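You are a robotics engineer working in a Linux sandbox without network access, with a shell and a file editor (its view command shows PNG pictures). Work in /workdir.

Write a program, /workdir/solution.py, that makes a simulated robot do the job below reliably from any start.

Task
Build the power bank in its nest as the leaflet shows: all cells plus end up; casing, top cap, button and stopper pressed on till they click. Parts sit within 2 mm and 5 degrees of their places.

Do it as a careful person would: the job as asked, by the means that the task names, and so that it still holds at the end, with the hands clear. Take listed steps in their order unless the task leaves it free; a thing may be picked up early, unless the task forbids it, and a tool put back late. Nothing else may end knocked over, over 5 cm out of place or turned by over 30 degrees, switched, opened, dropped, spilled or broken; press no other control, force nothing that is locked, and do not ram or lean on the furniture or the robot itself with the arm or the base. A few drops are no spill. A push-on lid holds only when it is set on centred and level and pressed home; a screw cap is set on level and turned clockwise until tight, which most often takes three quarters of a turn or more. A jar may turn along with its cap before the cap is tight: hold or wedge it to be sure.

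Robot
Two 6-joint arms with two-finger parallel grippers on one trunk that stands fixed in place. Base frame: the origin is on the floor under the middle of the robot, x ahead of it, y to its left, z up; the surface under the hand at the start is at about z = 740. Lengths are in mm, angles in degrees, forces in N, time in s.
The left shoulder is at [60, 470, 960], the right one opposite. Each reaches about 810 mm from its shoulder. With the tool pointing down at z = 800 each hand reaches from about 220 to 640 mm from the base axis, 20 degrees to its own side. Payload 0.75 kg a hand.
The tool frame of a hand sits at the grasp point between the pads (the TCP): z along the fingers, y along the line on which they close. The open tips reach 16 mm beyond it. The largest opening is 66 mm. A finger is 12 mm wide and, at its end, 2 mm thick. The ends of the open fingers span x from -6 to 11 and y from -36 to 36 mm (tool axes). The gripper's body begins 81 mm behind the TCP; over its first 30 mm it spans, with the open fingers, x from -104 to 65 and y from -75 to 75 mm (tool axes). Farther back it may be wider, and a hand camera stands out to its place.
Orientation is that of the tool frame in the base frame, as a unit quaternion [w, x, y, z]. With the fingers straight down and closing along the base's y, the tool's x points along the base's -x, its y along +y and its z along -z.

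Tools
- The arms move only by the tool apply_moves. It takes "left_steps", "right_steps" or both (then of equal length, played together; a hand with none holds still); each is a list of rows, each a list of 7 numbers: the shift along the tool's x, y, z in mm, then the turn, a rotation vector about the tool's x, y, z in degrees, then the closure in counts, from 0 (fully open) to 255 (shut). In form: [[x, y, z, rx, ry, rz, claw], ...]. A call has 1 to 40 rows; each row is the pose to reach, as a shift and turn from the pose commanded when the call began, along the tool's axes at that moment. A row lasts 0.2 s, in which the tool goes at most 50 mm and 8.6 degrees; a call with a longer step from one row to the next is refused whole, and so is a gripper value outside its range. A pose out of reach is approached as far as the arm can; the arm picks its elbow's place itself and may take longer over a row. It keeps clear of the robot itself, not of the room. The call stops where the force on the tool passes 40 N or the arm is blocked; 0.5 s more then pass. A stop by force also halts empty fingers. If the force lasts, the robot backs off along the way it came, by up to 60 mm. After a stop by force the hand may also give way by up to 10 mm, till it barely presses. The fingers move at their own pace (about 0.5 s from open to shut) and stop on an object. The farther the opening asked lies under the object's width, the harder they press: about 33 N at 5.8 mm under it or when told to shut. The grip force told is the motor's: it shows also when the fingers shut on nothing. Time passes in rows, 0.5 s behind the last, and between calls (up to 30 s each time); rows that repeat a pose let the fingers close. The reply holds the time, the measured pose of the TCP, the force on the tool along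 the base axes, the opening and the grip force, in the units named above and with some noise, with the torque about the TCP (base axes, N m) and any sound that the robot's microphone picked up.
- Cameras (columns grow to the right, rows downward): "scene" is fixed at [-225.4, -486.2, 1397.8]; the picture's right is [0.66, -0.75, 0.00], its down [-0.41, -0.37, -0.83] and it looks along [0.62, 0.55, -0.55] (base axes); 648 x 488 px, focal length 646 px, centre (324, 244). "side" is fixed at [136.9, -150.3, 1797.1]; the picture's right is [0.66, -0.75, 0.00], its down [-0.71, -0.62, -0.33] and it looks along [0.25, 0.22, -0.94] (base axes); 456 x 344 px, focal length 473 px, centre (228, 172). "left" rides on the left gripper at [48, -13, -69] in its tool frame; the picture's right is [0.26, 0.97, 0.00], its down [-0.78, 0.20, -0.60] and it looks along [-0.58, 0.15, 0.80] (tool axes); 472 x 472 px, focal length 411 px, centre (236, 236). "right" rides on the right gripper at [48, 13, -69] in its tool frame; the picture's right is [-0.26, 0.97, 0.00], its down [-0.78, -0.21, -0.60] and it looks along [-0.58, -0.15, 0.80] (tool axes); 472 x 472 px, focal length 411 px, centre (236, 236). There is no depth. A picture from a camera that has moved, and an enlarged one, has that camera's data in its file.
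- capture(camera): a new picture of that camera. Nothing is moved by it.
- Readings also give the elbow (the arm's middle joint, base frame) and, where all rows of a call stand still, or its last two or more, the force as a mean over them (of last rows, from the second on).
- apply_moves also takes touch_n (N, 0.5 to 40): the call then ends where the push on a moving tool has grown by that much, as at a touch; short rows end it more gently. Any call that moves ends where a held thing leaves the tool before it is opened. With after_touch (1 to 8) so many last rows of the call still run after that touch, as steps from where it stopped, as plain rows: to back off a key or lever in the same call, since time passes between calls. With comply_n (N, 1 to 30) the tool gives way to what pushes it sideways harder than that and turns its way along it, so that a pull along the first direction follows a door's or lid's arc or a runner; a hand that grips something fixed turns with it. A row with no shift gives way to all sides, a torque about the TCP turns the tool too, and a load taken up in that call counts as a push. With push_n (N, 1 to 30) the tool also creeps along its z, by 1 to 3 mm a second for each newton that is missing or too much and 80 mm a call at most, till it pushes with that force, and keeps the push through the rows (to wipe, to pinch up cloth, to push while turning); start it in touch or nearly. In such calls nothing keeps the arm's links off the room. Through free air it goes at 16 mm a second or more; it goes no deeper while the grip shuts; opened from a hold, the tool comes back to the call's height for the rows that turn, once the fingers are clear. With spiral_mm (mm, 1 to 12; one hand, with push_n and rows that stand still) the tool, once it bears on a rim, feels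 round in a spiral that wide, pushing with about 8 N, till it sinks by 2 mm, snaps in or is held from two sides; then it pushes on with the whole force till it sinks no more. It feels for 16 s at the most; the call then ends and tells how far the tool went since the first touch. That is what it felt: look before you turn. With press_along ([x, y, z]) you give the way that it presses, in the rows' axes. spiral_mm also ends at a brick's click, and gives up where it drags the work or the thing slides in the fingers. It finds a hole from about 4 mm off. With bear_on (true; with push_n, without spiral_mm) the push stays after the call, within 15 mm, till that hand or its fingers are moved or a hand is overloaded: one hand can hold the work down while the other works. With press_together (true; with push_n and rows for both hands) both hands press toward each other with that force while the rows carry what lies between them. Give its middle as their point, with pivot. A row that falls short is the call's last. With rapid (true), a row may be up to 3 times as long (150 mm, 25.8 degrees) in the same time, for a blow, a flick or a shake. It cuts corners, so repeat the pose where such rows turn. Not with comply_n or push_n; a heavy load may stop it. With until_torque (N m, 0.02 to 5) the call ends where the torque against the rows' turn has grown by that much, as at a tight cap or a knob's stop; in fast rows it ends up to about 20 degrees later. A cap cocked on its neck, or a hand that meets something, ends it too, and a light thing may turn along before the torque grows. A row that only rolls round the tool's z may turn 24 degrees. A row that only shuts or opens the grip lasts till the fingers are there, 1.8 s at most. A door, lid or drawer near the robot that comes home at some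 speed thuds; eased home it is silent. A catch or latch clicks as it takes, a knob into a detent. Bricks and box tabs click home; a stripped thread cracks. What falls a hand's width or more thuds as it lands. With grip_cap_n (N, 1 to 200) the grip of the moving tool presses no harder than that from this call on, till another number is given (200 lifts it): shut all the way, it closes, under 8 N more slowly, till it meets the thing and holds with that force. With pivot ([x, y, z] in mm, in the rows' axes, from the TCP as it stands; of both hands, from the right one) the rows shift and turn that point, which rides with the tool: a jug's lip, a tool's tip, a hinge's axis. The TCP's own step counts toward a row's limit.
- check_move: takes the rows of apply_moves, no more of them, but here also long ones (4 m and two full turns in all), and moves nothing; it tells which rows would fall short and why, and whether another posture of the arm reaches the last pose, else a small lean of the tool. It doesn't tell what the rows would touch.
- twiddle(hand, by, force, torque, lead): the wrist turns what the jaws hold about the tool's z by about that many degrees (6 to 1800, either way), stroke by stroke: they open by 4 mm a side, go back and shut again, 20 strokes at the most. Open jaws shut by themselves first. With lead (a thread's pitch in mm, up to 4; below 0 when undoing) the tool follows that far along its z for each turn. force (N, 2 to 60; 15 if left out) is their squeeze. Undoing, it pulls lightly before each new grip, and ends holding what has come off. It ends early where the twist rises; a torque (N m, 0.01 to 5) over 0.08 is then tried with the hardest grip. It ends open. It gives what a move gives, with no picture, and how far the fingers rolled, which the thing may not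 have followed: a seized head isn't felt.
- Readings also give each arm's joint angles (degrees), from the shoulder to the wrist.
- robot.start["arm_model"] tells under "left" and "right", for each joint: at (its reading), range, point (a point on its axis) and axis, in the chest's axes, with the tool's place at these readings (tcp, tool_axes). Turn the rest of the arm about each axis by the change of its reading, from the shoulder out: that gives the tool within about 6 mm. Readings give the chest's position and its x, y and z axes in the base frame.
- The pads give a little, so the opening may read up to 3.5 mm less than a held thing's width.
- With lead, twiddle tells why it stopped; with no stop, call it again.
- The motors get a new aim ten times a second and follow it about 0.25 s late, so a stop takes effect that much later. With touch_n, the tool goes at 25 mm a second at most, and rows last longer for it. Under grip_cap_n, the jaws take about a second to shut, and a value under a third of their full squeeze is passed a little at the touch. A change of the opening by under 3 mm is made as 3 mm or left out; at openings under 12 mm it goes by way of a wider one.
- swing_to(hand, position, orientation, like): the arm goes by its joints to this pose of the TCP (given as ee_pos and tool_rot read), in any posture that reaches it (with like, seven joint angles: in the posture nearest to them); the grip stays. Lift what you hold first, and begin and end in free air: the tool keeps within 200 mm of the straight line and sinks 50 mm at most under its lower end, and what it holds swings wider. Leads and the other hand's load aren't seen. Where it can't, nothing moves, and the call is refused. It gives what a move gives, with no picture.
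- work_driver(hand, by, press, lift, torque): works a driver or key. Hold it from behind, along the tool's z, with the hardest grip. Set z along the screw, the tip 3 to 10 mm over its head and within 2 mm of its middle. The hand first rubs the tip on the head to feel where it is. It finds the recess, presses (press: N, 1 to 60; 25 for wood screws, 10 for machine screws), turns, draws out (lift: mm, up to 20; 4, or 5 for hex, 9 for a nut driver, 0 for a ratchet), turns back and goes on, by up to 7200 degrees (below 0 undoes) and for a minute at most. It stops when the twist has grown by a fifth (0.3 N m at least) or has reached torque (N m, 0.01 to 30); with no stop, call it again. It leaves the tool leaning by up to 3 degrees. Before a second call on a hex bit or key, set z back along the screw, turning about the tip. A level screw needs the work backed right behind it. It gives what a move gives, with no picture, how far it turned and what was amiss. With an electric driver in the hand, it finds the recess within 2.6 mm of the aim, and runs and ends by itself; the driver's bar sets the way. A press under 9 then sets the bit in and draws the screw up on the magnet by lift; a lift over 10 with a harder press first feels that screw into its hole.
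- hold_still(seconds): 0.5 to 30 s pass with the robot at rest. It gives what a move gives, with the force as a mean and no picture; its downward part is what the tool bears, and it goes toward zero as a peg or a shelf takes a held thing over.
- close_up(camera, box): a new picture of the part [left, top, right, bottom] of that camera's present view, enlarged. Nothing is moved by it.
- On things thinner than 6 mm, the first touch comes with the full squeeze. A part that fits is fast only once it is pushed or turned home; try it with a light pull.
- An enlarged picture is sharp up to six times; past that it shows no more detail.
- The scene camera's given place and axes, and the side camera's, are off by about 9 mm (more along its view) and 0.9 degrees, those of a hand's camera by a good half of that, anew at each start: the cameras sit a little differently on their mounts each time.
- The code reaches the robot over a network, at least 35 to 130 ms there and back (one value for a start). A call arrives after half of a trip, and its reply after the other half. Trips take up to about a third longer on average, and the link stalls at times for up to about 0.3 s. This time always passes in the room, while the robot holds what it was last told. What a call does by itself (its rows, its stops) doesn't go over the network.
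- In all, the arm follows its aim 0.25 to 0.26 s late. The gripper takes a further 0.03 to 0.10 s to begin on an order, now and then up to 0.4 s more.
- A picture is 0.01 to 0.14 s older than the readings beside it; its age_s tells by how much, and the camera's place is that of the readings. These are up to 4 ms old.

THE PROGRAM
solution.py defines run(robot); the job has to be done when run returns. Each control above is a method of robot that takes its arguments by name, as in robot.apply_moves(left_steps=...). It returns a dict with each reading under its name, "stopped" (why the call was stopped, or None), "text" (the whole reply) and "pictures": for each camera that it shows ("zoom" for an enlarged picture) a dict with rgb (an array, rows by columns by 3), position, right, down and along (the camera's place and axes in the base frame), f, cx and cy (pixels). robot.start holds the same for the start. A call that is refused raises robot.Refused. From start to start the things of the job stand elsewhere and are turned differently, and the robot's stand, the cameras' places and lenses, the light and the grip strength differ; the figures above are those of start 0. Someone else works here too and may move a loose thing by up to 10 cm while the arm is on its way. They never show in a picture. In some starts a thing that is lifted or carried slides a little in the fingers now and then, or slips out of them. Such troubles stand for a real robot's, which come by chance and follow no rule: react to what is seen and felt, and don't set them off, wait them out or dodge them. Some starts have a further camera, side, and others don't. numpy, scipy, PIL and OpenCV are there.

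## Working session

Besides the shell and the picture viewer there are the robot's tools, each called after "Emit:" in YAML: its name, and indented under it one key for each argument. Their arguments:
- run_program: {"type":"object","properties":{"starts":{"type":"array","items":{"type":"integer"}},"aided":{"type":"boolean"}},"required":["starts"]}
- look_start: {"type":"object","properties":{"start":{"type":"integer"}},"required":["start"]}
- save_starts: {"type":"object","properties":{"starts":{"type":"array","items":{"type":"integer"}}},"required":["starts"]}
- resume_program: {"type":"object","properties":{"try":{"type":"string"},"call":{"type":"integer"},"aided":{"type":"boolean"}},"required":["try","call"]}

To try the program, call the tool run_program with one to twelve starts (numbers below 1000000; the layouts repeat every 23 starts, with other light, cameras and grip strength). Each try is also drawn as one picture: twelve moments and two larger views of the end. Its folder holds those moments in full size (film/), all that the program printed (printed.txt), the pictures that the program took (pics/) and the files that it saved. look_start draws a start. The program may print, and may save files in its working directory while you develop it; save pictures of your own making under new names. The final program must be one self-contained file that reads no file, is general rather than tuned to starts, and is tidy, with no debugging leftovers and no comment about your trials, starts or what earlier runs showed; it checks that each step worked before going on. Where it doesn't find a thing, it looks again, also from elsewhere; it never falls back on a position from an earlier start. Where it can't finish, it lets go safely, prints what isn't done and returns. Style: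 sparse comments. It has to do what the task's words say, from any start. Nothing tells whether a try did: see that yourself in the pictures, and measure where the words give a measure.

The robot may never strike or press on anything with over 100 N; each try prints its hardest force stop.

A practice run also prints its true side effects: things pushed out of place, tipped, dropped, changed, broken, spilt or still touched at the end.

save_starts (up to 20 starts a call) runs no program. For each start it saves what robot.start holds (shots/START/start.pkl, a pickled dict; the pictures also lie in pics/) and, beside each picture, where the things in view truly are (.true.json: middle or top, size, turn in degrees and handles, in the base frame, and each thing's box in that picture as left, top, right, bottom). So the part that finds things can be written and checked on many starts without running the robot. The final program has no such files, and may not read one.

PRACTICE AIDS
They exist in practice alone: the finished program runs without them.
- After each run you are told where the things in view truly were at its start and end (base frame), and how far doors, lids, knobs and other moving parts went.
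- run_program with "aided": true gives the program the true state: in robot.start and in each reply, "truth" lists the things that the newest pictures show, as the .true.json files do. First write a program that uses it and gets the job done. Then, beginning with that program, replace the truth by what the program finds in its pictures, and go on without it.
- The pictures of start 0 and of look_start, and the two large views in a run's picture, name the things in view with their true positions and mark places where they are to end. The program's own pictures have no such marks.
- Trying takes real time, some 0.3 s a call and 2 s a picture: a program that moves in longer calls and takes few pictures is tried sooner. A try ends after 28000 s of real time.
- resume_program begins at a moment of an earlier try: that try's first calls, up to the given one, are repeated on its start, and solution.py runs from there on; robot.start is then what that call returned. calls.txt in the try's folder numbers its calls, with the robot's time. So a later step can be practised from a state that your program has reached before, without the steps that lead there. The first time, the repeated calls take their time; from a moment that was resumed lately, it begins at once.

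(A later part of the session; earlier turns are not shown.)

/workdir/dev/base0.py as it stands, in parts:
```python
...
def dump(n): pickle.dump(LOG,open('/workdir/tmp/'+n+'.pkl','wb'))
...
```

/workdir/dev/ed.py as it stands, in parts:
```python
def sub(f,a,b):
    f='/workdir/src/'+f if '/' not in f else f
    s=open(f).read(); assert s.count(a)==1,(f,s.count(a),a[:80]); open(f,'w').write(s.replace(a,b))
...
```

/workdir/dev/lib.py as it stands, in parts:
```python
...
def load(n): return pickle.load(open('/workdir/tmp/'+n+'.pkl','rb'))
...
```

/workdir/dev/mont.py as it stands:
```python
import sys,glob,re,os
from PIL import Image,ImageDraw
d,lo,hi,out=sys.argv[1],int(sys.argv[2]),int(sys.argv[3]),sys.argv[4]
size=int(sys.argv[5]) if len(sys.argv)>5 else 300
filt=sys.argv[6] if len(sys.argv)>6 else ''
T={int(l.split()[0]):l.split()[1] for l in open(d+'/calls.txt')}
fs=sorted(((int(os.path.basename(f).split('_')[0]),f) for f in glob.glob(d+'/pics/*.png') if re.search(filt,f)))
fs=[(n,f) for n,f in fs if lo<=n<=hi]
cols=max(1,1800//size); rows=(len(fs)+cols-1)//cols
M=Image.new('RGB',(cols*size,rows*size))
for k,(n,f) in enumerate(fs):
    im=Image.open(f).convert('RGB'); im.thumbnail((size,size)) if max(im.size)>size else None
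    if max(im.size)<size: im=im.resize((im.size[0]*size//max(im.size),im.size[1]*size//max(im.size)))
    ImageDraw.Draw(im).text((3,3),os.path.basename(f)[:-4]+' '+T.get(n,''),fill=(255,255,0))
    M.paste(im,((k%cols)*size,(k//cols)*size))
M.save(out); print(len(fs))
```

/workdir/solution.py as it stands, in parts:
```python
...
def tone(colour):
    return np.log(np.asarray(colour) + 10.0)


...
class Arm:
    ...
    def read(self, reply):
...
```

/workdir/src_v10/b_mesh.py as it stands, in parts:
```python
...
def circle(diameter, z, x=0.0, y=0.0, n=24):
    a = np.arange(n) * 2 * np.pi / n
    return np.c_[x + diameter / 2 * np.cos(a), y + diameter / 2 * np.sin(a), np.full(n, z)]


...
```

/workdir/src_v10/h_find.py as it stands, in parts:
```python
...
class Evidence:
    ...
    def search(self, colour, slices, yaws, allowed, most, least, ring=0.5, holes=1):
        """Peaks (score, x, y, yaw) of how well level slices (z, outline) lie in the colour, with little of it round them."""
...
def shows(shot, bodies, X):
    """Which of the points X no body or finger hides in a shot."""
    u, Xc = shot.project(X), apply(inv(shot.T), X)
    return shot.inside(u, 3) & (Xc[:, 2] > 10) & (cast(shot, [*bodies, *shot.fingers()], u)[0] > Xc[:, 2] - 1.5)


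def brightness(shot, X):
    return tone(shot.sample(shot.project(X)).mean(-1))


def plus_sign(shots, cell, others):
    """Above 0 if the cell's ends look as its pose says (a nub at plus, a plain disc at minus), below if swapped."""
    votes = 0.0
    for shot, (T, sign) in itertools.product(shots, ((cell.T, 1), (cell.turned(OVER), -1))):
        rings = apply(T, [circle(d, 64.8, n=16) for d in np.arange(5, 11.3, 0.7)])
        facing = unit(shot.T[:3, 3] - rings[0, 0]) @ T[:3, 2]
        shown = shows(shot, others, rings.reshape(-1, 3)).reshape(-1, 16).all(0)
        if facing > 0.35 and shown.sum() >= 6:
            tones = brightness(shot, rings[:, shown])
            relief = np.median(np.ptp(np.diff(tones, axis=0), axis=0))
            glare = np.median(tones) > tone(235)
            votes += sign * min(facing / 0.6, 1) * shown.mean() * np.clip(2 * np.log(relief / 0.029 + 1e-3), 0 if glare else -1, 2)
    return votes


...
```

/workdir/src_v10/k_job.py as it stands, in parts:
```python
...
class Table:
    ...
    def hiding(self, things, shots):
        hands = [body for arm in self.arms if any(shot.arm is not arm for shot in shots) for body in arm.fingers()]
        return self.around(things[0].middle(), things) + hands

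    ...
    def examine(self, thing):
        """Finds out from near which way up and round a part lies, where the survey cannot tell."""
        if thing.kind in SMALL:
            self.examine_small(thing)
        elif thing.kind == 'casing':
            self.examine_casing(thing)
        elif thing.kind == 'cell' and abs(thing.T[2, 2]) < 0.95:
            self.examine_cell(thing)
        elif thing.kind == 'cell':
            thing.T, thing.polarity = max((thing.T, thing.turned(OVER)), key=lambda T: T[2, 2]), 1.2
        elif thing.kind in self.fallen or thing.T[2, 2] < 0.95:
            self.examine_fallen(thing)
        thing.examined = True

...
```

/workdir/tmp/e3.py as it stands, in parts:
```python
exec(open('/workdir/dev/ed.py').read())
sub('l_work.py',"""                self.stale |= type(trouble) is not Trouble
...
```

```bash
cd /workdir; python3 dev/mont.py runs/040_start215 44 128 tmp/m215d.png 300 'right|left|zoom'; python3 dev/mont.py runs/040_start215 283 304 tmp/m215e.png 600 'right'; grep -n "def brightness" -B3 -A12 src/*.py; grep -n "def shows" -A10 src/*.py; grep -n "polarity" src/*.py; grep -n "class Shot" -A48 src/d_vision.py
```

```text
23
6
src/h_find.py-310-    return shot.inside(u, 3) & (Xc[:, 2] > 10) & (cast(shot, [*bodies, *shot.fingers()], u)[0] > Xc[:, 2] - 1.5)
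src/h_find.py-311-
src/h_find.py-312-
src/h_find.py:313:def brightness(shot, X):
src/h_find.py-314-    return tone(shot.sample(shot.project(X)).mean(-1))
src/h_find.py-315-
src/h_find.py-316-
src/h_find.py-317-def plus_sign(shots, cell, others):
src/h_find.py-318-    """Above 0 if the cell's ends look as its pose says (a nub at plus, a plain disc at minus), below if swapped."""
src/h_find.py-319-    votes = 0.0
src/h_find.py-320-    for shot, (T, sign) in itertools.product(shots, ((cell.T, 1), (cell.turned(OVER), -1))):
src/h_find.py-321-        rings = apply(T, [circle(d, 64.8, n=16) for d in np.arange(5, 11.3, 0.7)])
src/h_find.py-322-        facing = unit(shot.T[:3, 3] - rings[0, 0]) @ T[:3, 2]
src/h_find.py-323-        shown = shows(shot, others, rings.reshape(-1, 3)).reshape(-1, 16).all(0)
src/h_find.py-324-        if facing > 0.35 and shown.sum() >= 6:
src/h_find.py-325-            tones = brightness(shot, rings[:, shown])
src/h_find.py:307:def shows(shot, bodies, X):
src/h_find.py-308-    """Which of the points X no body or finger hides in a shot."""
src/h_find.py-309-    u, Xc = shot.project(X), apply(inv(shot.T), X)
src/h_find.py-310-    return shot.inside(u, 3) & (Xc[:, 2] > 10) & (cast(shot, [*bodies, *shot.fingers()], u)[0] > Xc[:, 2] - 1.5)
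src/h_find.py-311-
src/h_find.py-312-
src/h_find.py-313-def brightness(shot, X):
src/h_find.py-314-    return tone(shot.sample(shot.project(X)).mean(-1))
src/h_find.py-315-
src/h_find.py-316-
src/h_find.py-317-def plus_sign(shots, cell, others):
src/g_calib.py:15:        self.polarity = 0.0  # how sure it is that a cell's plus end is where its pose has it
src/k_job.py:255:            thing.T, thing.polarity = max((thing.T, thing.turned(OVER)), key=lambda T: T[2, 2]), 1.2
src/k_job.py:302:            if thing.polarity > 1.2:
src/k_job.py:307:        if thing.kind == 'cell' and thing.polarity < 3:
src/k_job.py:308:            thing.polarity += plus_sign(shots, thing, self.hiding([thing], shots))
src/k_job.py:309:        swapped = thing.polarity < 0
src/k_job.py:311:            thing.T, thing.polarity = thing.turned(about(1, 180)), -thing.polarity
```

View /workdir/tmp/m215d.png

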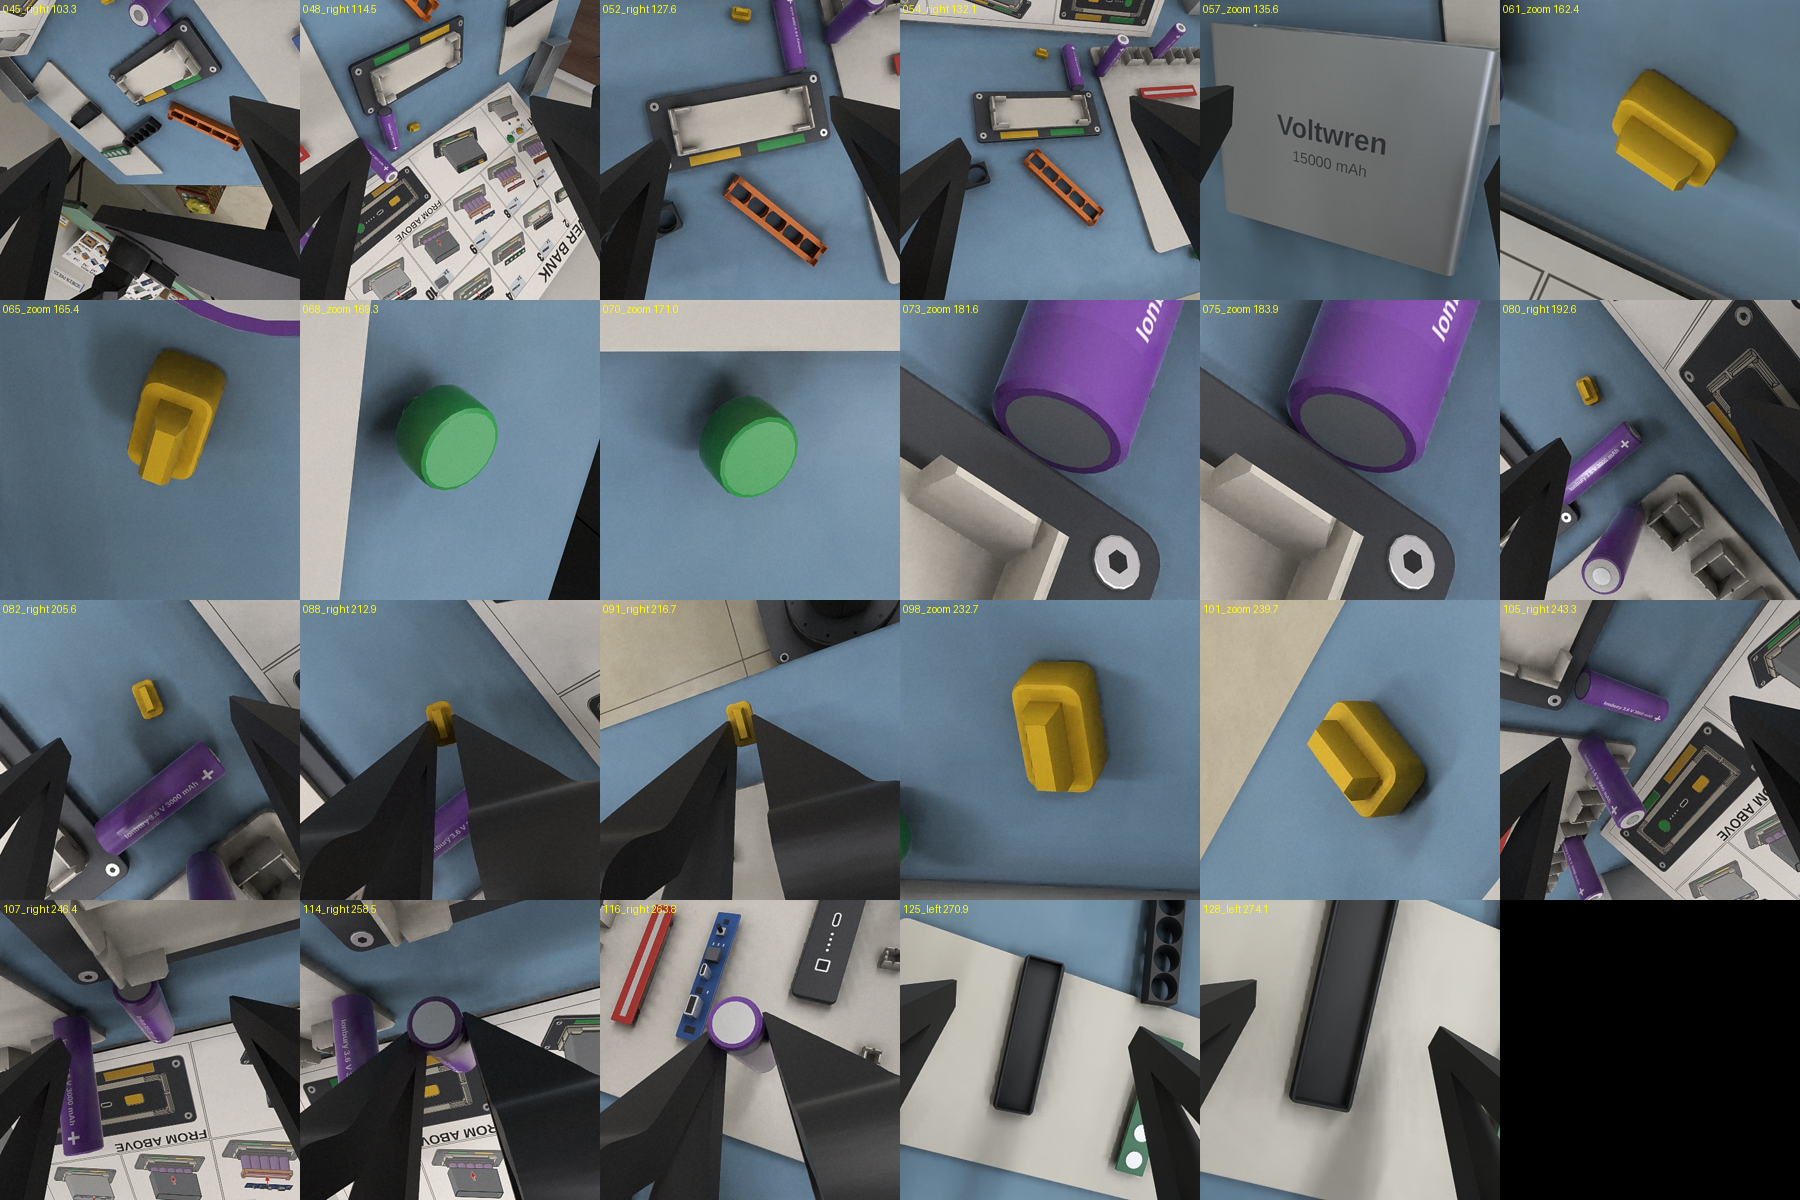

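```bash
cd /workdir; grep -n "def tone" -A4 src/*.py; grep -n "def sample" -A8 src/*.py; grep -n "class Shot" -A32 src/*.py | cut -d- -f3- | head -60; cat > dev/t_pole.py <<'E'
import cv2,numpy as np,sys
exec(open('/workdir/solution.py').read())
def stat(f,c):
    im=cv2.imread(f)[...,::-1].copy(); h=cv2.cvtColor(im,cv2.COLOR_RGB2HSV).astype(int)
    m=(~((h[...,0]>=118)&(h[...,0]<=150)&(h[...,1]>70))).astype(np.uint8)
    n,lab=cv2.connectedComponents(m,connectivity=4); m=(lab==lab[c[1],c[0]]).astype(np.uint8)
    cnt=max(cv2.findContours(m,cv2.RETR_EXTERNAL,cv2.CHAIN_APPROX_NONE)[0],key=len); (x,y),(a,b),t=cv2.fitEllipse(cnt); t=np.radians(t)
    R=np.array([[np.cos(t),-np.sin(t)],[np.sin(t),np.cos(t)]]); ang=np.arange(16)*np.pi/8
    U=np.array([(np.c_[np.cos(ang)*a/2,np.sin(ang)*b/2]*d/14.5)@R.T+(x,y) for d in np.arange(5,11.3,0.7)]).astype(np.float32)
    v=cv2.remap(im.astype(np.float32),U[...,0],U[...,1],cv2.INTER_LINEAR).mean(-1); tones=tone(v)
    print(f[-16:],'px',round(a),round(b),'mean',round(float(np.median(v))),'relief',round(float(np.median(np.ptp(np.diff(tones,axis=0),axis=0))),3),'ring-mean relief',round(float(np.ptp(np.diff(tones.mean(1)))),3),'ptp',round(float(np.ptp(np.median(tones,1))),3))
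P='runs/040_start215/pics/'
k=472/300
for f,c in [('073_zoom',(157*k,130*k)),('075_zoom',(152*k,130*k)),('114_right',(135*k,122*k)),('116_right',(135*k,122*k)),('080_right',(102*k,277*k))]: stat(P+f+'.png',tuple(map(int,c)))
k=472/215.6
for f,c in [('285_right',(60*k,40*k)),('288_right',(72*k,35*k)),('290_right',(106*k,85*k)),('296_right',(97*k,110*k)),('300_right',(95*k,110*k)),('304_right',(95*k,112*k)),('256_right',(98*k,73*k)),('262_right',(97*k,95*k)),('270_right',(97*k,95*k))]:
    try: stat(P+f+'.png',tuple(map(int,c)))
    except Exception as e: print(f,e)
E
timeout 60 python3 dev/t_pole.py; cat dev/t_glare.py | head -40
```

```text
src/d_vision.py:78:def tone(colour):
src/d_vision.py-79-    return np.log(np.asarray(colour) + 10.0)
src/d_vision.py-80-
src/d_vision.py-81-
src/d_vision.py-82-def visible_edges(view, bodies, others, count):
src/d_vision.py:36:    def sample(self, u):
src/d_vision.py-37-        u = (u - 0.5).astype(np.float32)
src/d_vision.py-38-        return cv2.remap(self.soft, u[..., 0], u[..., 1], cv2.INTER_LINEAR, borderMode=cv2.BORDER_REPLICATE)
src/d_vision.py-39-
src/d_vision.py-40-
src/d_vision.py-41-def cast(view, bodies, u):
src/d_vision.py-42-    """For each pixel the depth, body number, paint and normal of the first (mesh, pose) hit."""
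src/d_vision.py-43-    depth, owner, paint, facing = np.full(len(u), np.inf), np.full(len(u), -1), np.zeros(len(u), int), np.zeros((len(u), 3))
src/d_vision.py-44-    rays, x, y = view.rays(u), u[:, 0].astype(np.float32), u[:, 1].astype(np.float32)
src/h_find.py:11:class Shot(View):
    """A hand camera's picture, whose pose follows the arm's calibration."""

    def __init__(self, picture, arm):
        super().__init__(picture)
        self.arm, self.q, self.width, self.masks = arm, arm.q, arm.width, {}
        self.place()
        some = self.soft[::4, ::4]
        h, s, v = cv2.split(cv2.cvtColor(some / 255, cv2.COLOR_RGB2HSV))
        table = (h > 180) & (h < 225) & (s > 0.18) & (s < 0.5) & (v > 0.3)
        if table.sum() > 300:
            arm.balance = TABLE_TONE / np.median(some[table], 0)
        self.balance = arm.balance.astype(np.float32)

    def place(self):
        self.T = self.arm.tool(self.q) @ self.arm.lens()

    def fingers(self):
        return [(mesh, self.arm.tool(self.q) @ pose((0, side * self.width / 2, 0))) for side, mesh in FINGERS.items()]

    def mask(self, colour):
        if not self.masks:
            rgb = self.soft * self.balance
            h, s, v = cv2.split(cv2.cvtColor(rgb / 255, cv2.COLOR_RGB2HSV))
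            found = {name: ((h - lo) % 360 < hi - lo) & (s > least) & (v > 0.12) for name, (lo, hi, least) in HUES.items()}
            logs = np.log((rgb + 2) / (TABLE_TONE + 2).astype(np.float32))
            light, warmth = logs[..., 1], logs[..., 0] - logs[..., 2]
            found['black'] = (light < -0.45) & (((s < 0.25) & (warmth > 0.15)) | (light < -1.3))
            found['grey'] = (light > -0.6) & (light < 0.3) & (s < 0.2) & (warmth > 0.2) & (warmth + 0.3 * light < 0.46)
            found['bright'] = (light > 0) & (s < 0.2) & (warmth > 0.2)
            found['dark'] = (light < -0.5) & (s < 0.45)
            found['not table'] = (np.abs(warmth) > 0.2) | (light < -0.9)
            self.masks = {name: np.packbits(mask, 1) for name, mask in found.items()}
ics/073_zoom.png px 93 176 mean 76 relief 0.065 ring-mean relief 0.013 ptp 0.018
ics/075_zoom.png px 94 177 mean 75 relief 0.094 ring-mean relief 0.024 ptp 0.033
cs/114_right.png px 64 70 mean 111 relief 0.044 ring-mean relief 0.012 ptp 0.018
cs/116_right.png px 64 69 mean 192 relief 0.032 ring-mean relief 0.009 ptp 0.009
cs/080_right.png px 50 56 mean 172 relief 0.278 ring-mean relief 0.143 ptp 0.241
cs/285_right.png px 33 37 mean 196 relief 0.022 ring-mean relief 0.005 ptp 0.009
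cs/288_right.png px 38 41 mean 227 relief 0.02 ring-mean relief 0.005 ptp 0.022
cs/290_right.png px 62 63 mean 186 relief 0.033 ring-mean relief 0.01 ptp 0.012
cs/296_right.png px 74 78 mean 139 relief 0.041 ring-mean relief 0.01 ptp 0.009
cs/300_right.png px 74 79 mean 163 relief 0.051 ring-mean relief 0.013 ptp 0.141
cs/304_right.png px 74 85 mean 128 relief 0.064 ring-mean relief 0.028 ptp 0.22
cs/256_right.png px 58 59 mean 214 relief 0.199 ring-mean relief 0.244 ptp 0.13
cs/262_right.png px 71 73 mean 181 relief 0.153 ring-mean relief 0.196 ptp 0.082
cs/270_right.png px 72 73 mean 116 relief 0.137 ring-mean relief 0.19 ptp 0.082
import sys; sys.path.insert(0,'/workdir/dev')
from lib import *
for c in (462,490,493,551,579,576):
    v=rec('037_start78',c); T=v.near('casing'); O=v.others(T)
    f=[fit_part([v],SHAPES['casing'],T,spread((2,2,1.2),(1,1,2))*k,O) for k in (1,12)]
    print(c,*['%.2f %s'%(x.score,gap(x.T,T).round(1)) for x in f])
    X=apply(T,[(-40,-14.2,41),(0,-14.2,70),(45,-14.2,41),(62,14,41),(-62,14,41)]); print(v.sample(v.project(X)[None]).round()[0].tolist())
```

View /workdir/tmp/m215e.png

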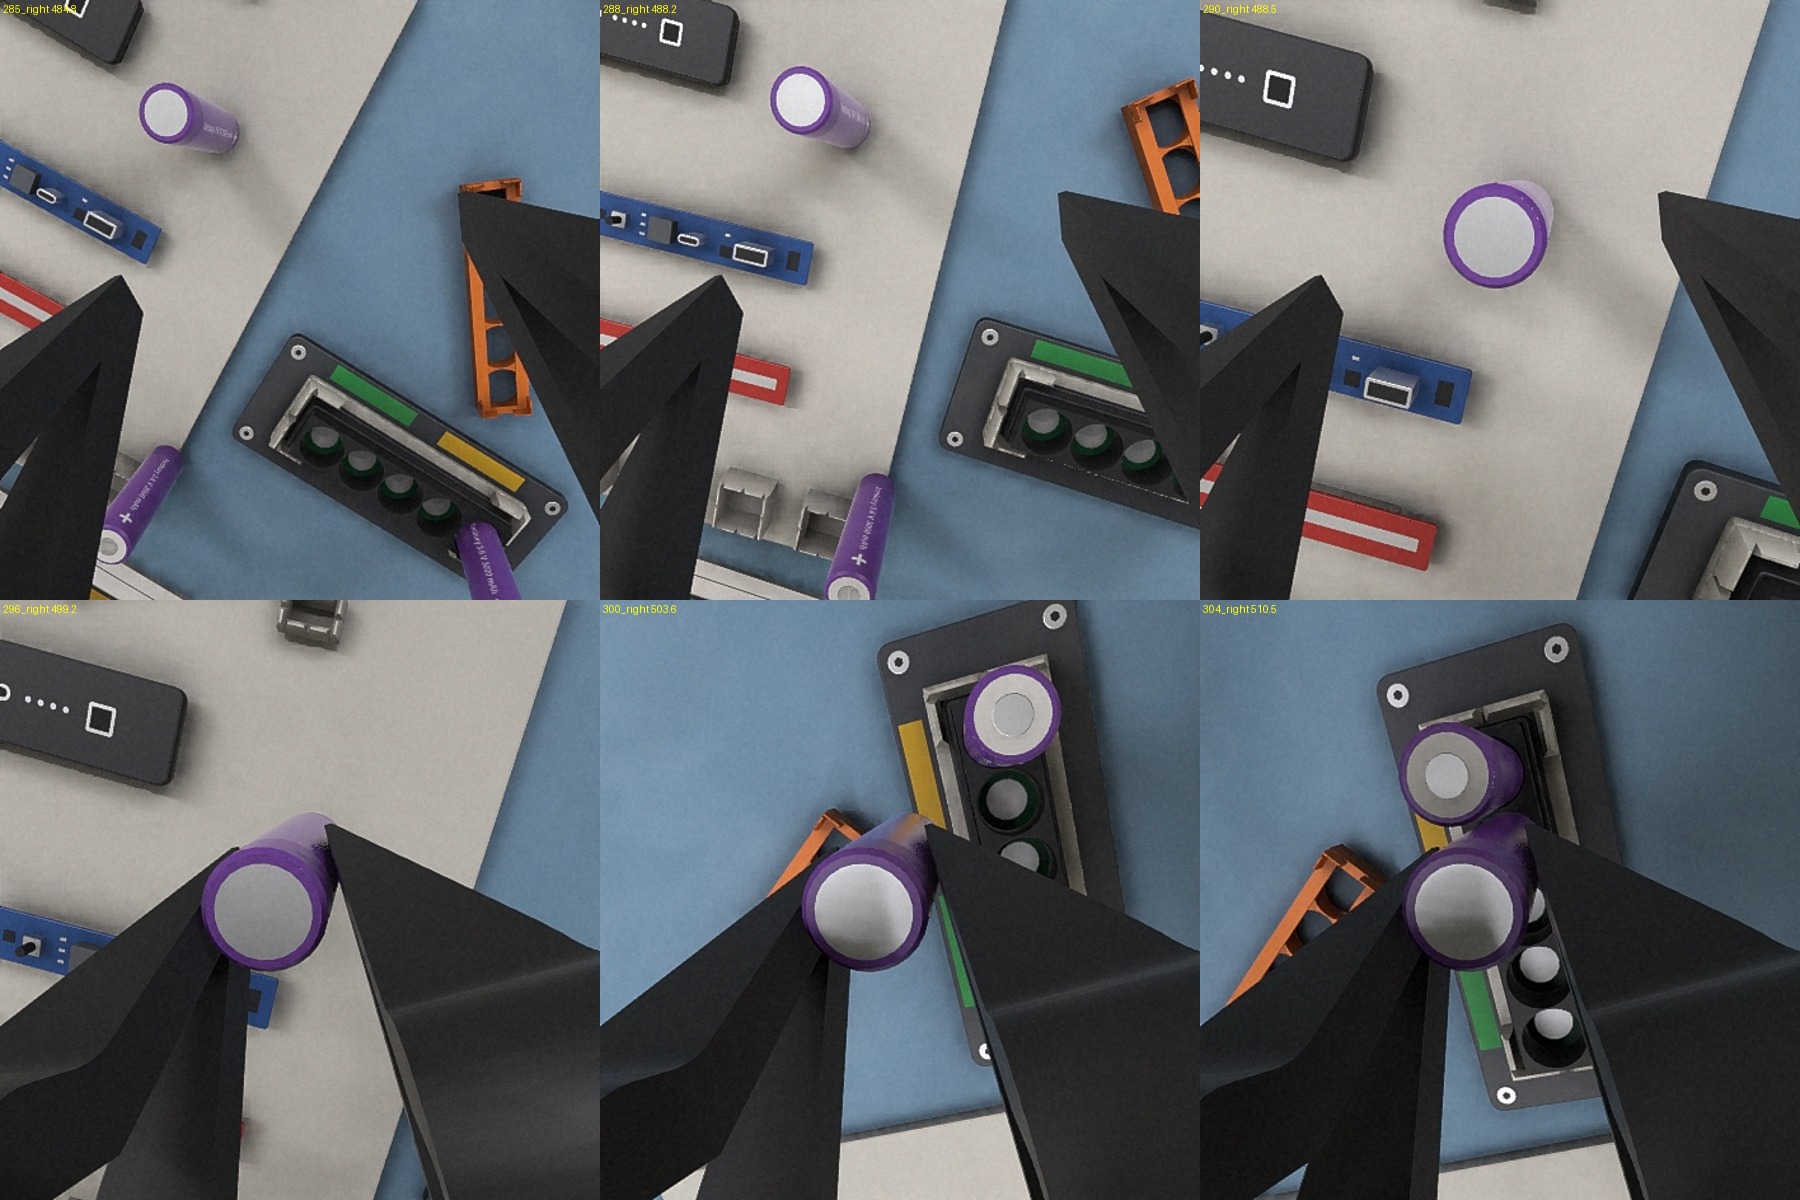

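```bash
cd /workdir; grep -n "soft =" src/d_vision.py; cat > dev/t_pole2.py <<'E'
import cv2,numpy as np,sys,glob,pickle,re
cv2.setNumThreads(1)
SIG=float(re.search(r'soft = .*\(0, 0\), ([\d.]+)',open('/workdir/src/d_vision.py').read()).group(1))
rng=np.random.default_rng(0); out=[]
ang=np.arange(64)*np.pi/32
for d in sys.argv[2:]:
  for f in sorted(glob.glob(d+'/pics/*.png'),key=lambda f:int(f.split('/')[-1].split('_')[0]))[20:260]:
    im=cv2.imread(f)
    if im is None: continue
    h=cv2.cvtColor(cv2.blur(im,(3,3)),cv2.COLOR_BGR2HSV)
    pur=cv2.inRange(h,(118,70,20),(150,255,255))
    if pur.mean()<0.6: continue
    cs,hi=cv2.findContours(pur,cv2.RETR_CCOMP,cv2.CHAIN_APPROX_NONE); soft=None
    for c,hh in zip(cs,hi[0]):
        if hh[3]<0 or len(c)<50: continue
        (x,y),(a,b),t=cv2.fitEllipse(c)
        if b<22 or a<0.4*b or abs(cv2.contourArea(c)/(np.pi*a*b/4)-1)>0.02: continue
        R=np.array([[np.cos(np.radians(t)),-np.sin(np.radians(t))],[np.sin(np.radians(t)),np.cos(np.radians(t))]])
        L=((c[:,0]-(x,y))@R)/(a/2,b/2)
        if np.abs(np.hypot(*L.T)-1).max()>0.12: continue
        if soft is None: soft=cv2.GaussianBlur(im.astype(np.float32),(0,0),SIG).mean(-1)
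        j=rng.normal(0,0.3,2)/7.3
        U=np.array([((np.c_[np.cos(ang),np.sin(ang)]*dd/14.7+j)*(a/2,b/2))@R.T+(x,y) for dd in np.arange(5,11.3,0.7)]).astype(np.float32)
        v=cv2.remap(soft,U[...,0],U[...,1],cv2.INTER_LINEAR)
        s=int(b*0.75); crop=cv2.resize(cv2.getRectSubPix(im,(2*s,2*s),(x,y)),(56,56),interpolation=cv2.INTER_AREA)
        out.append((f,a,b,v,crop))
pickle.dump(out,open(sys.argv[1],'wb')); print(len(out))
E
export OMP_NUM_THREADS=1; (timeout 100 python3 dev/t_pole2.py tmp/e1.pkl runs/040_start* & timeout 100 python3 dev/t_pole2.py tmp/e2.pkl runs/039_start* runs/038_start* ; wait); cat > dev/t_pole3.py <<'E'
import pickle,numpy as np,cv2
D=sum((pickle.load(open('tmp/e%d.pkl'%k,'rb')) for k in (1,2)),[])
def st(v,n):
    t=np.log(v+10.0); t=t[:,::4] if n==0 else t.reshape(len(t),n,-1).mean(-1)
    return np.median(np.ptp(np.diff(t,axis=0),axis=0))
S=np.array([[st(d[3],n) for n in (0,8,4)] for d in D]); o=np.argsort(S[:,1])[:224]
M=np.zeros((14*90,16*100,3),np.uint8)
for k,i in enumerate(o):
    y,x=k//16*90,k%16*100; M[y:y+56,x:x+56]=D[i][4]
    cv2.putText(M,'%d %d %d'%tuple(S[i]*1000),(x,y+68),0,0.42,(0,255,255)); cv2.putText(M,'p%d v%d'%(D[i][2],np.median(D[i][3])),(x,y+82),0,0.38,(200,200,200))
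cv2.imwrite('tmp/ends.png',M); print(len(D),np.percentile(S,[10,25,50],axis=0).round(3))
E
python3 dev/t_pole3.py
```

```text
Traceback (most recent call last):
Traceback (most recent call last):
  File "/workdir/dev/t_pole2.py", line 3, in <module>
    SIG=float(re.search(r'soft = .*\(0, 0\), ([\d.]+)',open('/workdir/src/d_vision.py').read()).group(1))
              ^^^^^^^^^^^^^^^^^^^^^^^^^^^^^^^^^^^^^^^^^^^^^^^^^^^^^^^^^^^^^^^^^^^^^^^^^^^^^^^^^^^^^^^
AttributeError: 'NoneType' object has no attribute 'group'
  File "/workdir/dev/t_pole2.py", line 3, in <module>
    SIG=float(re.search(r'soft = .*\(0, 0\), ([\d.]+)',open('/workdir/src/d_vision.py').read()).group(1))
              ^^^^^^^^^^^^^^^^^^^^^^^^^^^^^^^^^^^^^^^^^^^^^^^^^^^^^^^^^^^^^^^^^^^^^^^^^^^^^^^^^^^^^^^
AttributeError: 'NoneType' object has no attribute 'group'
Traceback (most recent call last):
  File "/workdir/dev/t_pole3.py", line 6, in <module>
    S=np.array([[st(d[3],n) for n in (0,8,4)] for d in D]); o=np.argsort(S[:,1])[:224]
                    ~^^^
KeyError: 3
```

View /workdir/tmp/ends.png

```text
The path /workdir/tmp/ends.png does not exist. Please provide a valid path.
```

```bash
cd /workdir; sed -n 1,38p src/d_vision.py; sed -i 's/^SIG=.*/SIG=0.7/' dev/t_pole2.py; export OMP_NUM_THREADS=1; (timeout 100 python3 dev/t_pole2.py tmp/ends1.pkl runs/040_start* & timeout 100 python3 dev/t_pole2.py tmp/ends2.pkl runs/039_start* runs/038_start* ; wait); sed -i "s#tmp/e%d#tmp/ends%d#" dev/t_pole3.py; python3 dev/t_pole3.py
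```

```text
# ---------------------------------------------------------------- fitting shapes to pictures

class View:
    """A picture with its camera's pose T (axes: right, down, along)."""

    def __init__(self, picture):
        self.rgb = np.asarray(picture['rgb'])[..., :3]
        self.f, self.centre = picture['f'], np.array([picture['cx'], picture['cy']], float)
        axes = np.c_[picture['right'], picture['down'], picture['along']]
        self.T = pose(picture['position'], Rotation.from_matrix(axes).as_matrix())
        self.size = np.array(self.rgb.shape[1::-1])

    @property
    @functools.lru_cache(6)
    def soft(self):
        return cv2.GaussianBlur(self.rgb.astype(np.float32), (0, 0), 0.7)

    def pixels(self, Xc):
        return self.centre + self.f * Xc[..., :2] / np.maximum(Xc[..., 2:], 1e-3)

    def project(self, X):
        return self.pixels(apply(inv(self.T), X))

    def rays(self, u):
        d = (np.asarray(u, float) - self.centre) / self.f
        return np.concatenate([d, np.ones(d.shape[:-1] + (1,))], -1)

    def on_plane(self, u, z):
        d = self.rays(u) @ self.T[:3, :3].T
        return self.T[:3, 3] + d * ((z - self.T[2, 3]) / np.minimum(d[..., 2], -1e-3))[..., None]

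    def inside(self, u, margin=0):
        return np.all((u >= margin) & (u <= self.size - margin), -1)

    def sample(self, u):
        u = (u - 0.5).astype(np.float32)
        return cv2.remap(self.soft, u[..., 0], u[..., 1], cv2.INTER_LINEAR, borderMode=cv2.BORDER_REPLICATE)
508
964
1472 [[0.087 0.079 0.063]
 [0.113 0.101 0.082]
 [0.141 0.126 0.105]]
```

View /workdir/tmp/ends.png

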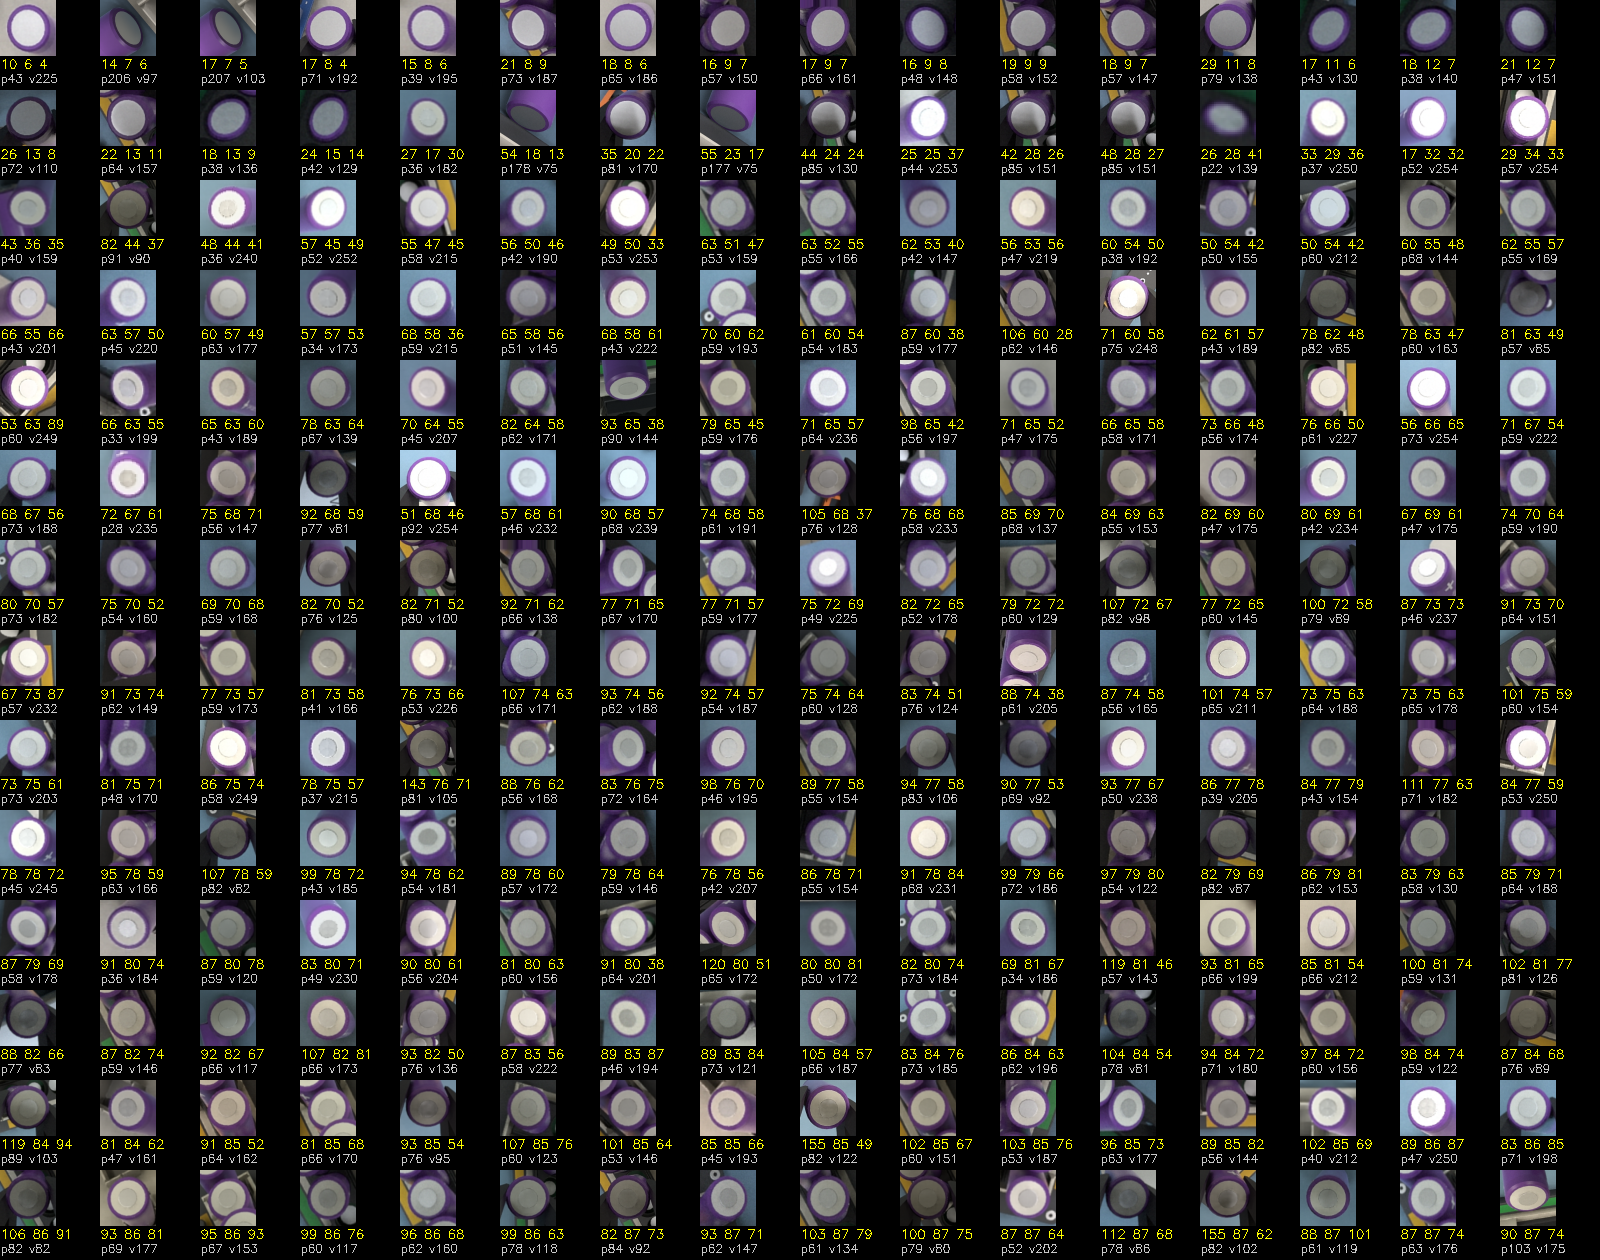

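```bash
cd /workdir; python3 - <<'E'
exec(open('/workdir/dev/ed.py').read())
sub('h_find.py',"circle(d, 64.8, n=16) for d in np.arange(5, 11.3, 0.7)])","circle(d, 64.8, n=64) for d in np.arange(5, 11.3, 0.7)])")
sub('h_find.py',"""        shown = shows(shot, others, rings.reshape(-1, 3)).reshape(-1, 16).all(0)
        if facing > 0.35 and shown.sum() >= 6:
            tones = brightness(shot, rings[:, shown])
""","""        shown = shows(shot, others, rings[:, 1::2].reshape(-1, 3)).reshape(-1, 8, 4).all((0, 2))
        if facing > 0.35 and shown.sum() >= 3:
            # Means over eighths of each ring keep the nub's rim and lose the camera's grain.
            tones = brightness(shot, rings).reshape(-1, 8, 8).mean(-1)[:, shown]
""")
sub('h_find.py',"relief / 0.029 + 1e-3","relief / 0.033 + 1e-3")
sub('k_job.py',"""        if thing.kind == 'cell' and thing.polarity < 3:
            thing.polarity += plus_sign(shots, thing, self.hiding([thing], shots))
""","""        if thing.kind == 'cell':
            thing.polarity = min(thing.polarity + plus_sign(shots, thing, self.hiding([thing], shots)), 2.9)
""")
E
for f in runs/03[6-9]_start*/log.txt; do echo "$f: $(awk '/ENTERED casing 13.6/{f=1} f&&/LOOK casing|LOWERED|PRESSED|Setback|TROUBLE/{print} /BUILT casing/{exit}' $f | sed 's/ off .*//; s/\[[0-9]*\] //; s/casing//; s/LOOK  h//' | head -12 | tr '\n' ' ' | cut -c1-330)"; done | grep -v ": $" | cut -c6-; grep -n "def pushing" -A14 src/f_arm.py; grep -n "def grasps_of" -B2 -A62 src/i_plan.py
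```

```text
037_start72/log.txt:  [4.7 4.8 5.  5.1]  [15.2 15.1 15.2 15.1]  [4.1 4.4 4.  4.3] LOWERED  True [1.3 1.3 1.  1. ] PRESSED  True 
037_start78/log.txt:  [1.2 1.3 1.7 1.8] LOWERED  True [1.  1.  1.4 1.4] PRESSED  True 
037_start81/log.txt:  [3.5 3.7 0.4 0.7] LOWERED  True [3.4 3.6 0.5 0.7] PRESSED  True 
037_start84/log.txt:  [4.  4.  3.7 3.7] LOWERED  True [1.5 1.5 1.9 1.9] PRESSED  True 
037_start85/log.txt:  [3.7 3.6 1.5 1.4] LOWERED  True [3.5 3.4 1.2 1. ] PRESSED  True 
037_start88/log.txt:  [2.1 2.3 2.3 2.5] LOWERED  True [1.  1.1 1.  1.2] PRESSED  True 
037_start89/log.txt:  [1.9 2.  0.1 0.1] LOWERED  True [1.9 2.  0.  0.1] PRESSED  True 
037_start91/log.txt:  [3.6 3.7 3.3 3.4] LOWERED  True [1.8 1.9 1.4 1.4] PRESSED  True 
038_start102/log.txt:  [4.4 4.4 4.3 4.3] LOWERED  True [1.3 1.3 0.7 0.8] PRESSED  True 
038_start103/log.txt:  [3.5 4.  2.6 3.2] LOWERED  True [1.4 2.1 1.  1.6] PRESSED  True 
038_start105/log.txt:  [5.3 5.5 2.  2.3]  [ 6.4  6.6 -0.   0.2]  [15.5 15.6  9.1  9.3]  [4.9 4.6 2.7 2.4] LOWERED  True [1.4 1.3 0.9 0.8] PRESSED  True 
038_start106/log.txt:  [3.8 4.  3.4 3.6] LOWERED  True [1.7 1.6 1.5 1.4] PRESSED  True 
038_start87/log.txt:  [3.6 4.2 4.1 4.8] LOWERED  True [0.9 0.8 1.  1. ] PRESSED  True 
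038_start92/log.txt:  [4.5 4.8 4.3 4.7] LOWERED  True [0.4 0.5 0.6 0.7] PRESSED  True 
038_start93/log.txt:  [3.7 3.9 3.6 3.8] LOWERED  True [1.1 1.2 1.  1.2] PRESSED  True 
038_start94/log.txt:  [5.4 5.4 4.1 4.1]  [6.2 6.2 2.  2.1]  [14.1 14.2  9.8  9.9]  [2.2 2.2 2.7 2.7] LOWERED  True [1.5 1.5 1.9 1.9] PRESSED  True 
038_start96/log.txt:  [5.  4.8 5.2 5. ]  [1.8 1.2 3.1 2.5] LOWERED  True [1.  0.4 2.2 1.6] PRESSED  True 
038_start97/log.txt:  [1.1 1.2 1.1 1.2] LOWERED  True [1.  1.  0.9 0.9] PRESSED  True 
038_start98/log.txt:  [5.2 5.3 5.5 5.6]  [6.4 6.8 7.5 7.9]  [2.8 2.8 6.5 6.5]  [0.2 0.  7.  6.8]  [12.4 12.  18.5 18.1]  [3.5 3.4 2.8 2.7] LOWERED  True [2.9 2.8 1.9 1.7] PRESSED  True 
038_start99/log.txt:  [4.5 4.5 3.8 3.8] LOWERED  True [0.6 0.7 0.5 0.6] PRESSED  True 
039_start200/log.txt:  [4.9 5.  2.9 3. ] LOWERED  True [1.2 1.1 1.1 1. ] PRESSED  True 
039_start202/log.txt:  [ 2.6  2.4 -0.6 -0.8] LOWERED  True [ 2.9  2.7 -0.5 -0.6] PRESSED  True 
039_start203/log.txt:  [4.4 4.2 3.3 3.1] LOWERED  True [1.  1.  1.  0.9] PRESSED  True 
039_start204/log.txt:  [4.3 4.3 3.  3.1] LOWERED  True [0.9 1.2 1.3 1.7] PRESSED  True 
039_start205/log.txt:  [2.5 2.6 1.4 1.4] LOWERED  True [2.  2.1 0.9 0.9] PRESSED  True 
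039_start207/log.txt:  [4.4 4.4 4.3 4.3] LOWERED  True [0.9 0.9 0.8 0.8] PRESSED  True 
039_start208/log.txt:  [3.3 3.4 4.2 4.4] LOWERED  True [1.1 1.  1.  0.9] PRESSED  True 
039_start209/log.txt:  [2.5 2.5 2.5 2.5] LOWERED  True [0.8 0.8 0.4 0.4] PRESSED  True 
039_start210/log.txt:  [6.4 6.6 3.  3.2]  [7.3 7.5 2.1 2.3]  [16.2 16.3 11.4 11.6]  [5.6 5.7 2.6 2.6]  [ 9.   9.3 -0.5 -0.2]  [19.  19.5 10.2 10.6]  [6.1 6.1 2.8 2.8]  [ 8.1  8.2 -0.7 -0.6]  [18.7 18.9 11.8 12. ]  [4.  3.8 3.4 3.2] LOWERED  True [1.6 1.5 1.3 1.2] PRESSED  True 
039_start211/log.txt:  [3.5 3.5 3.6 3.6] LOWERED  True [1.4 1.3 1.2 1.2] PRESSED  True 
84:    def pushing(self, T, point, force):
85-        """The aim that lies just so far past the tool pose T that a point on the tool pushes with that force."""
86-        q = self.joints(T)
87-        return self.lead(q, 0.5 * SHOULDER * force.any()) + np.degrees(force @ self.motion(q, point[None])[0]) / STIFFNESS
88-
89-    def learn(self, way):
90-        miss = 0.06 * np.clip(self.aim - self.lead(self.q, way), -0.5, 0.5)
91-        self.sag = SAG + np.clip(self.sag - SAG + miss * np.abs(way), -0.25, 0.25)
92-        self.slack = SLACK + np.clip(self.slack - SLACK + miss * way, -0.12, 0.12)
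93-
94-    def rows(self, aims):
95-        D = inv(chain(self.shoulder, self.aim)[0]) @ chain(self.shoulder, aims)[0]
96-        return np.c_[D[:, :3, 3], rotvec(D[:, :3, :3]), np.full(len(D), np.interp(self.opening, CLAW_WIDTHS, CLAW_COUNTS))]
97-
98-
100-
101-@functools.cache
102:def grasps_of(kind):
103-    grasps = []
104-    if kind in HOLDS:
105-        width, feet = HOLDS[kind]
106-        for facing, lean, along, (rank, foot) in itertools.product(FACINGS, LEANS, (0, -12, 12, -26, 26, -38, 38), enumerate(feet)):
107-            point = np.array([along, 0, foot + 5 * abs(np.sin(np.radians(lean)))])
108-            cost = 0.5 * ((lean - 15) / 35) ** 2 + (along / 22) ** 2 + 0.6 * rank
109-            cost += (kind in THIN and foot > 0) * (4 + (lean / 20) ** 2)
110-            grasps.append(Grasp(point, facing @ about(1, lean), 0, width, cost))
111-    if kind == 'board':
112-        # The board is held by one of its sockets.
113-        for facing, lean, (along, width, cost) in itertools.product(FACINGS, LEANS, ((-3, 3.8, 0), (-28, 6.35, 0.8))):
114-            point = np.array([along, 0, 4.2 + 5 * abs(np.sin(np.radians(lean)))])
115-            grasps.append(Grasp(point, facing @ about(1, lean), 0, width, cost + 0.5 * ((lean - 15) / 35) ** 2))
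116-    if kind == 'casing':
117-        # A lying casing is pinched by a short wall, with one finger in its mouth.
118-        for end, side, facing, (slope, bite) in itertools.product(
119-                (UPRIGHT, OVER), (-1, 1), FACINGS, ((40, 5.0), (44, 4.2), (49, 3.4), (55, 2.6))):
120-            for way in (-1, 1):
121-                R = end @ about(0, way * slope) @ about(2, 90) @ facing
122-                point = (0, 0, 41) + end @ (54.5 * side, 7.0 * way, 41 - bite)
123-                grasps.append(Grasp(point, R, 0, 1.1, (5 - bite) / 2, last=False))
124-    if kind == 'cell':
125-        for lean, (height, cost) in itertools.product(np.arange(-135, 136, 5.0), ((48, 0), (58, 0.4), (38, 0.5), (16, 1))):
126-            grasps.append(Grasp(height * EZ, DOWN @ about(1, lean), 3.5, 18, cost + 0.3 * ((lean - 10) / 45) ** 2 * (abs(lean) < 60)))
127-    if kind in SMALL:
128-        ways = [(0, 12.8)] if kind == 'button' else [(0, 10.1), (90, 17.1)]
129-        for (turn, width), lean, bite in itertools.product(ways, np.arange(-180, 180, 7.5), (2.0, 0.3, -1.2)):
130-            cost = 0.3 * min(((lean - 10) / 45) ** 2, 1.5) + 0.5 * (2 - bite) + turn / 60
131-            grasps.append(Grasp(8.6 * EZ, about(2, turn) @ DOWN @ about(1, lean), bite, width, cost))
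132-    return grasps
133-
134-
135-def turning_grasps(kind):
136-    """Steeply leaning grasps near the ends of a long part that lies upside down."""
137-    mesh = SHAPES[kind]
138-    return [Grasp(np.array([along, 0, mesh.hi[2] - foot - 5 * abs(np.sin(np.radians(lean)))]), OVER @ facing @ about(1, lean),
139-                  0, 2 * mesh.hi[1], abs(along) / 30 + foot / 4, last=False)
140-            for facing, lean, along, foot in itertools.product(FACINGS, (-52, -48, -45, 45, 48, 52), (-38, -24, 24, 38), (0.6, 3))
141-            if foot < mesh.hi[2] - 8 or foot < 1]
142-
143-
144-def twins_of(kind, T):
145-    """The poses in which a part looks as it does at T and stands the same way up."""
146-    if not KINDS[kind].is_round:
147-        return [T @ pose(R=twin) for twin in KINDS[kind].twins if twin[2, 2] > 0]
148-    if abs(T[2, 2]) > 0.95:
149-        return list(T @ pose(R=about(2, np.arange(0, 360, 15))))
150-    level = unit(np.cross(EZ, T[:3, 2]))
151-    return [pose(T[:3, 3], np.c_[np.cross(y, T[:3, 2]), y, T[:3, 2]]) for y in (level, -level)]
152-
153-
154-# A part that no square grasp reaches is taken askew (roll, yaw); it lines up with the fingers as they close.
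155-SQUARE = [(0, 0)]
156-ASKEW = list(itertools.product((0, -7, 7, -14, 14), (0, -10, 10, -20, 20, -30, 30, -42, 42)))
157-GAPES = (14, 7)
158-
159-
160-def skewed(T, roll, yaw):
161-    pinch = apply(T, TIP[None])[..., 0, :]
162-    turn = rot(yaw * EZ) @ rot((roll * unit(np.cross(T[..., :3, 1], EZ))).reshape(-1, 3)).reshape(T[..., :3, :3].shape)
163-    R = turn @ T[..., :3, :3]
164-    return pose(pinch - R @ TIP + abs(roll) / 7 * EZ, R)
```

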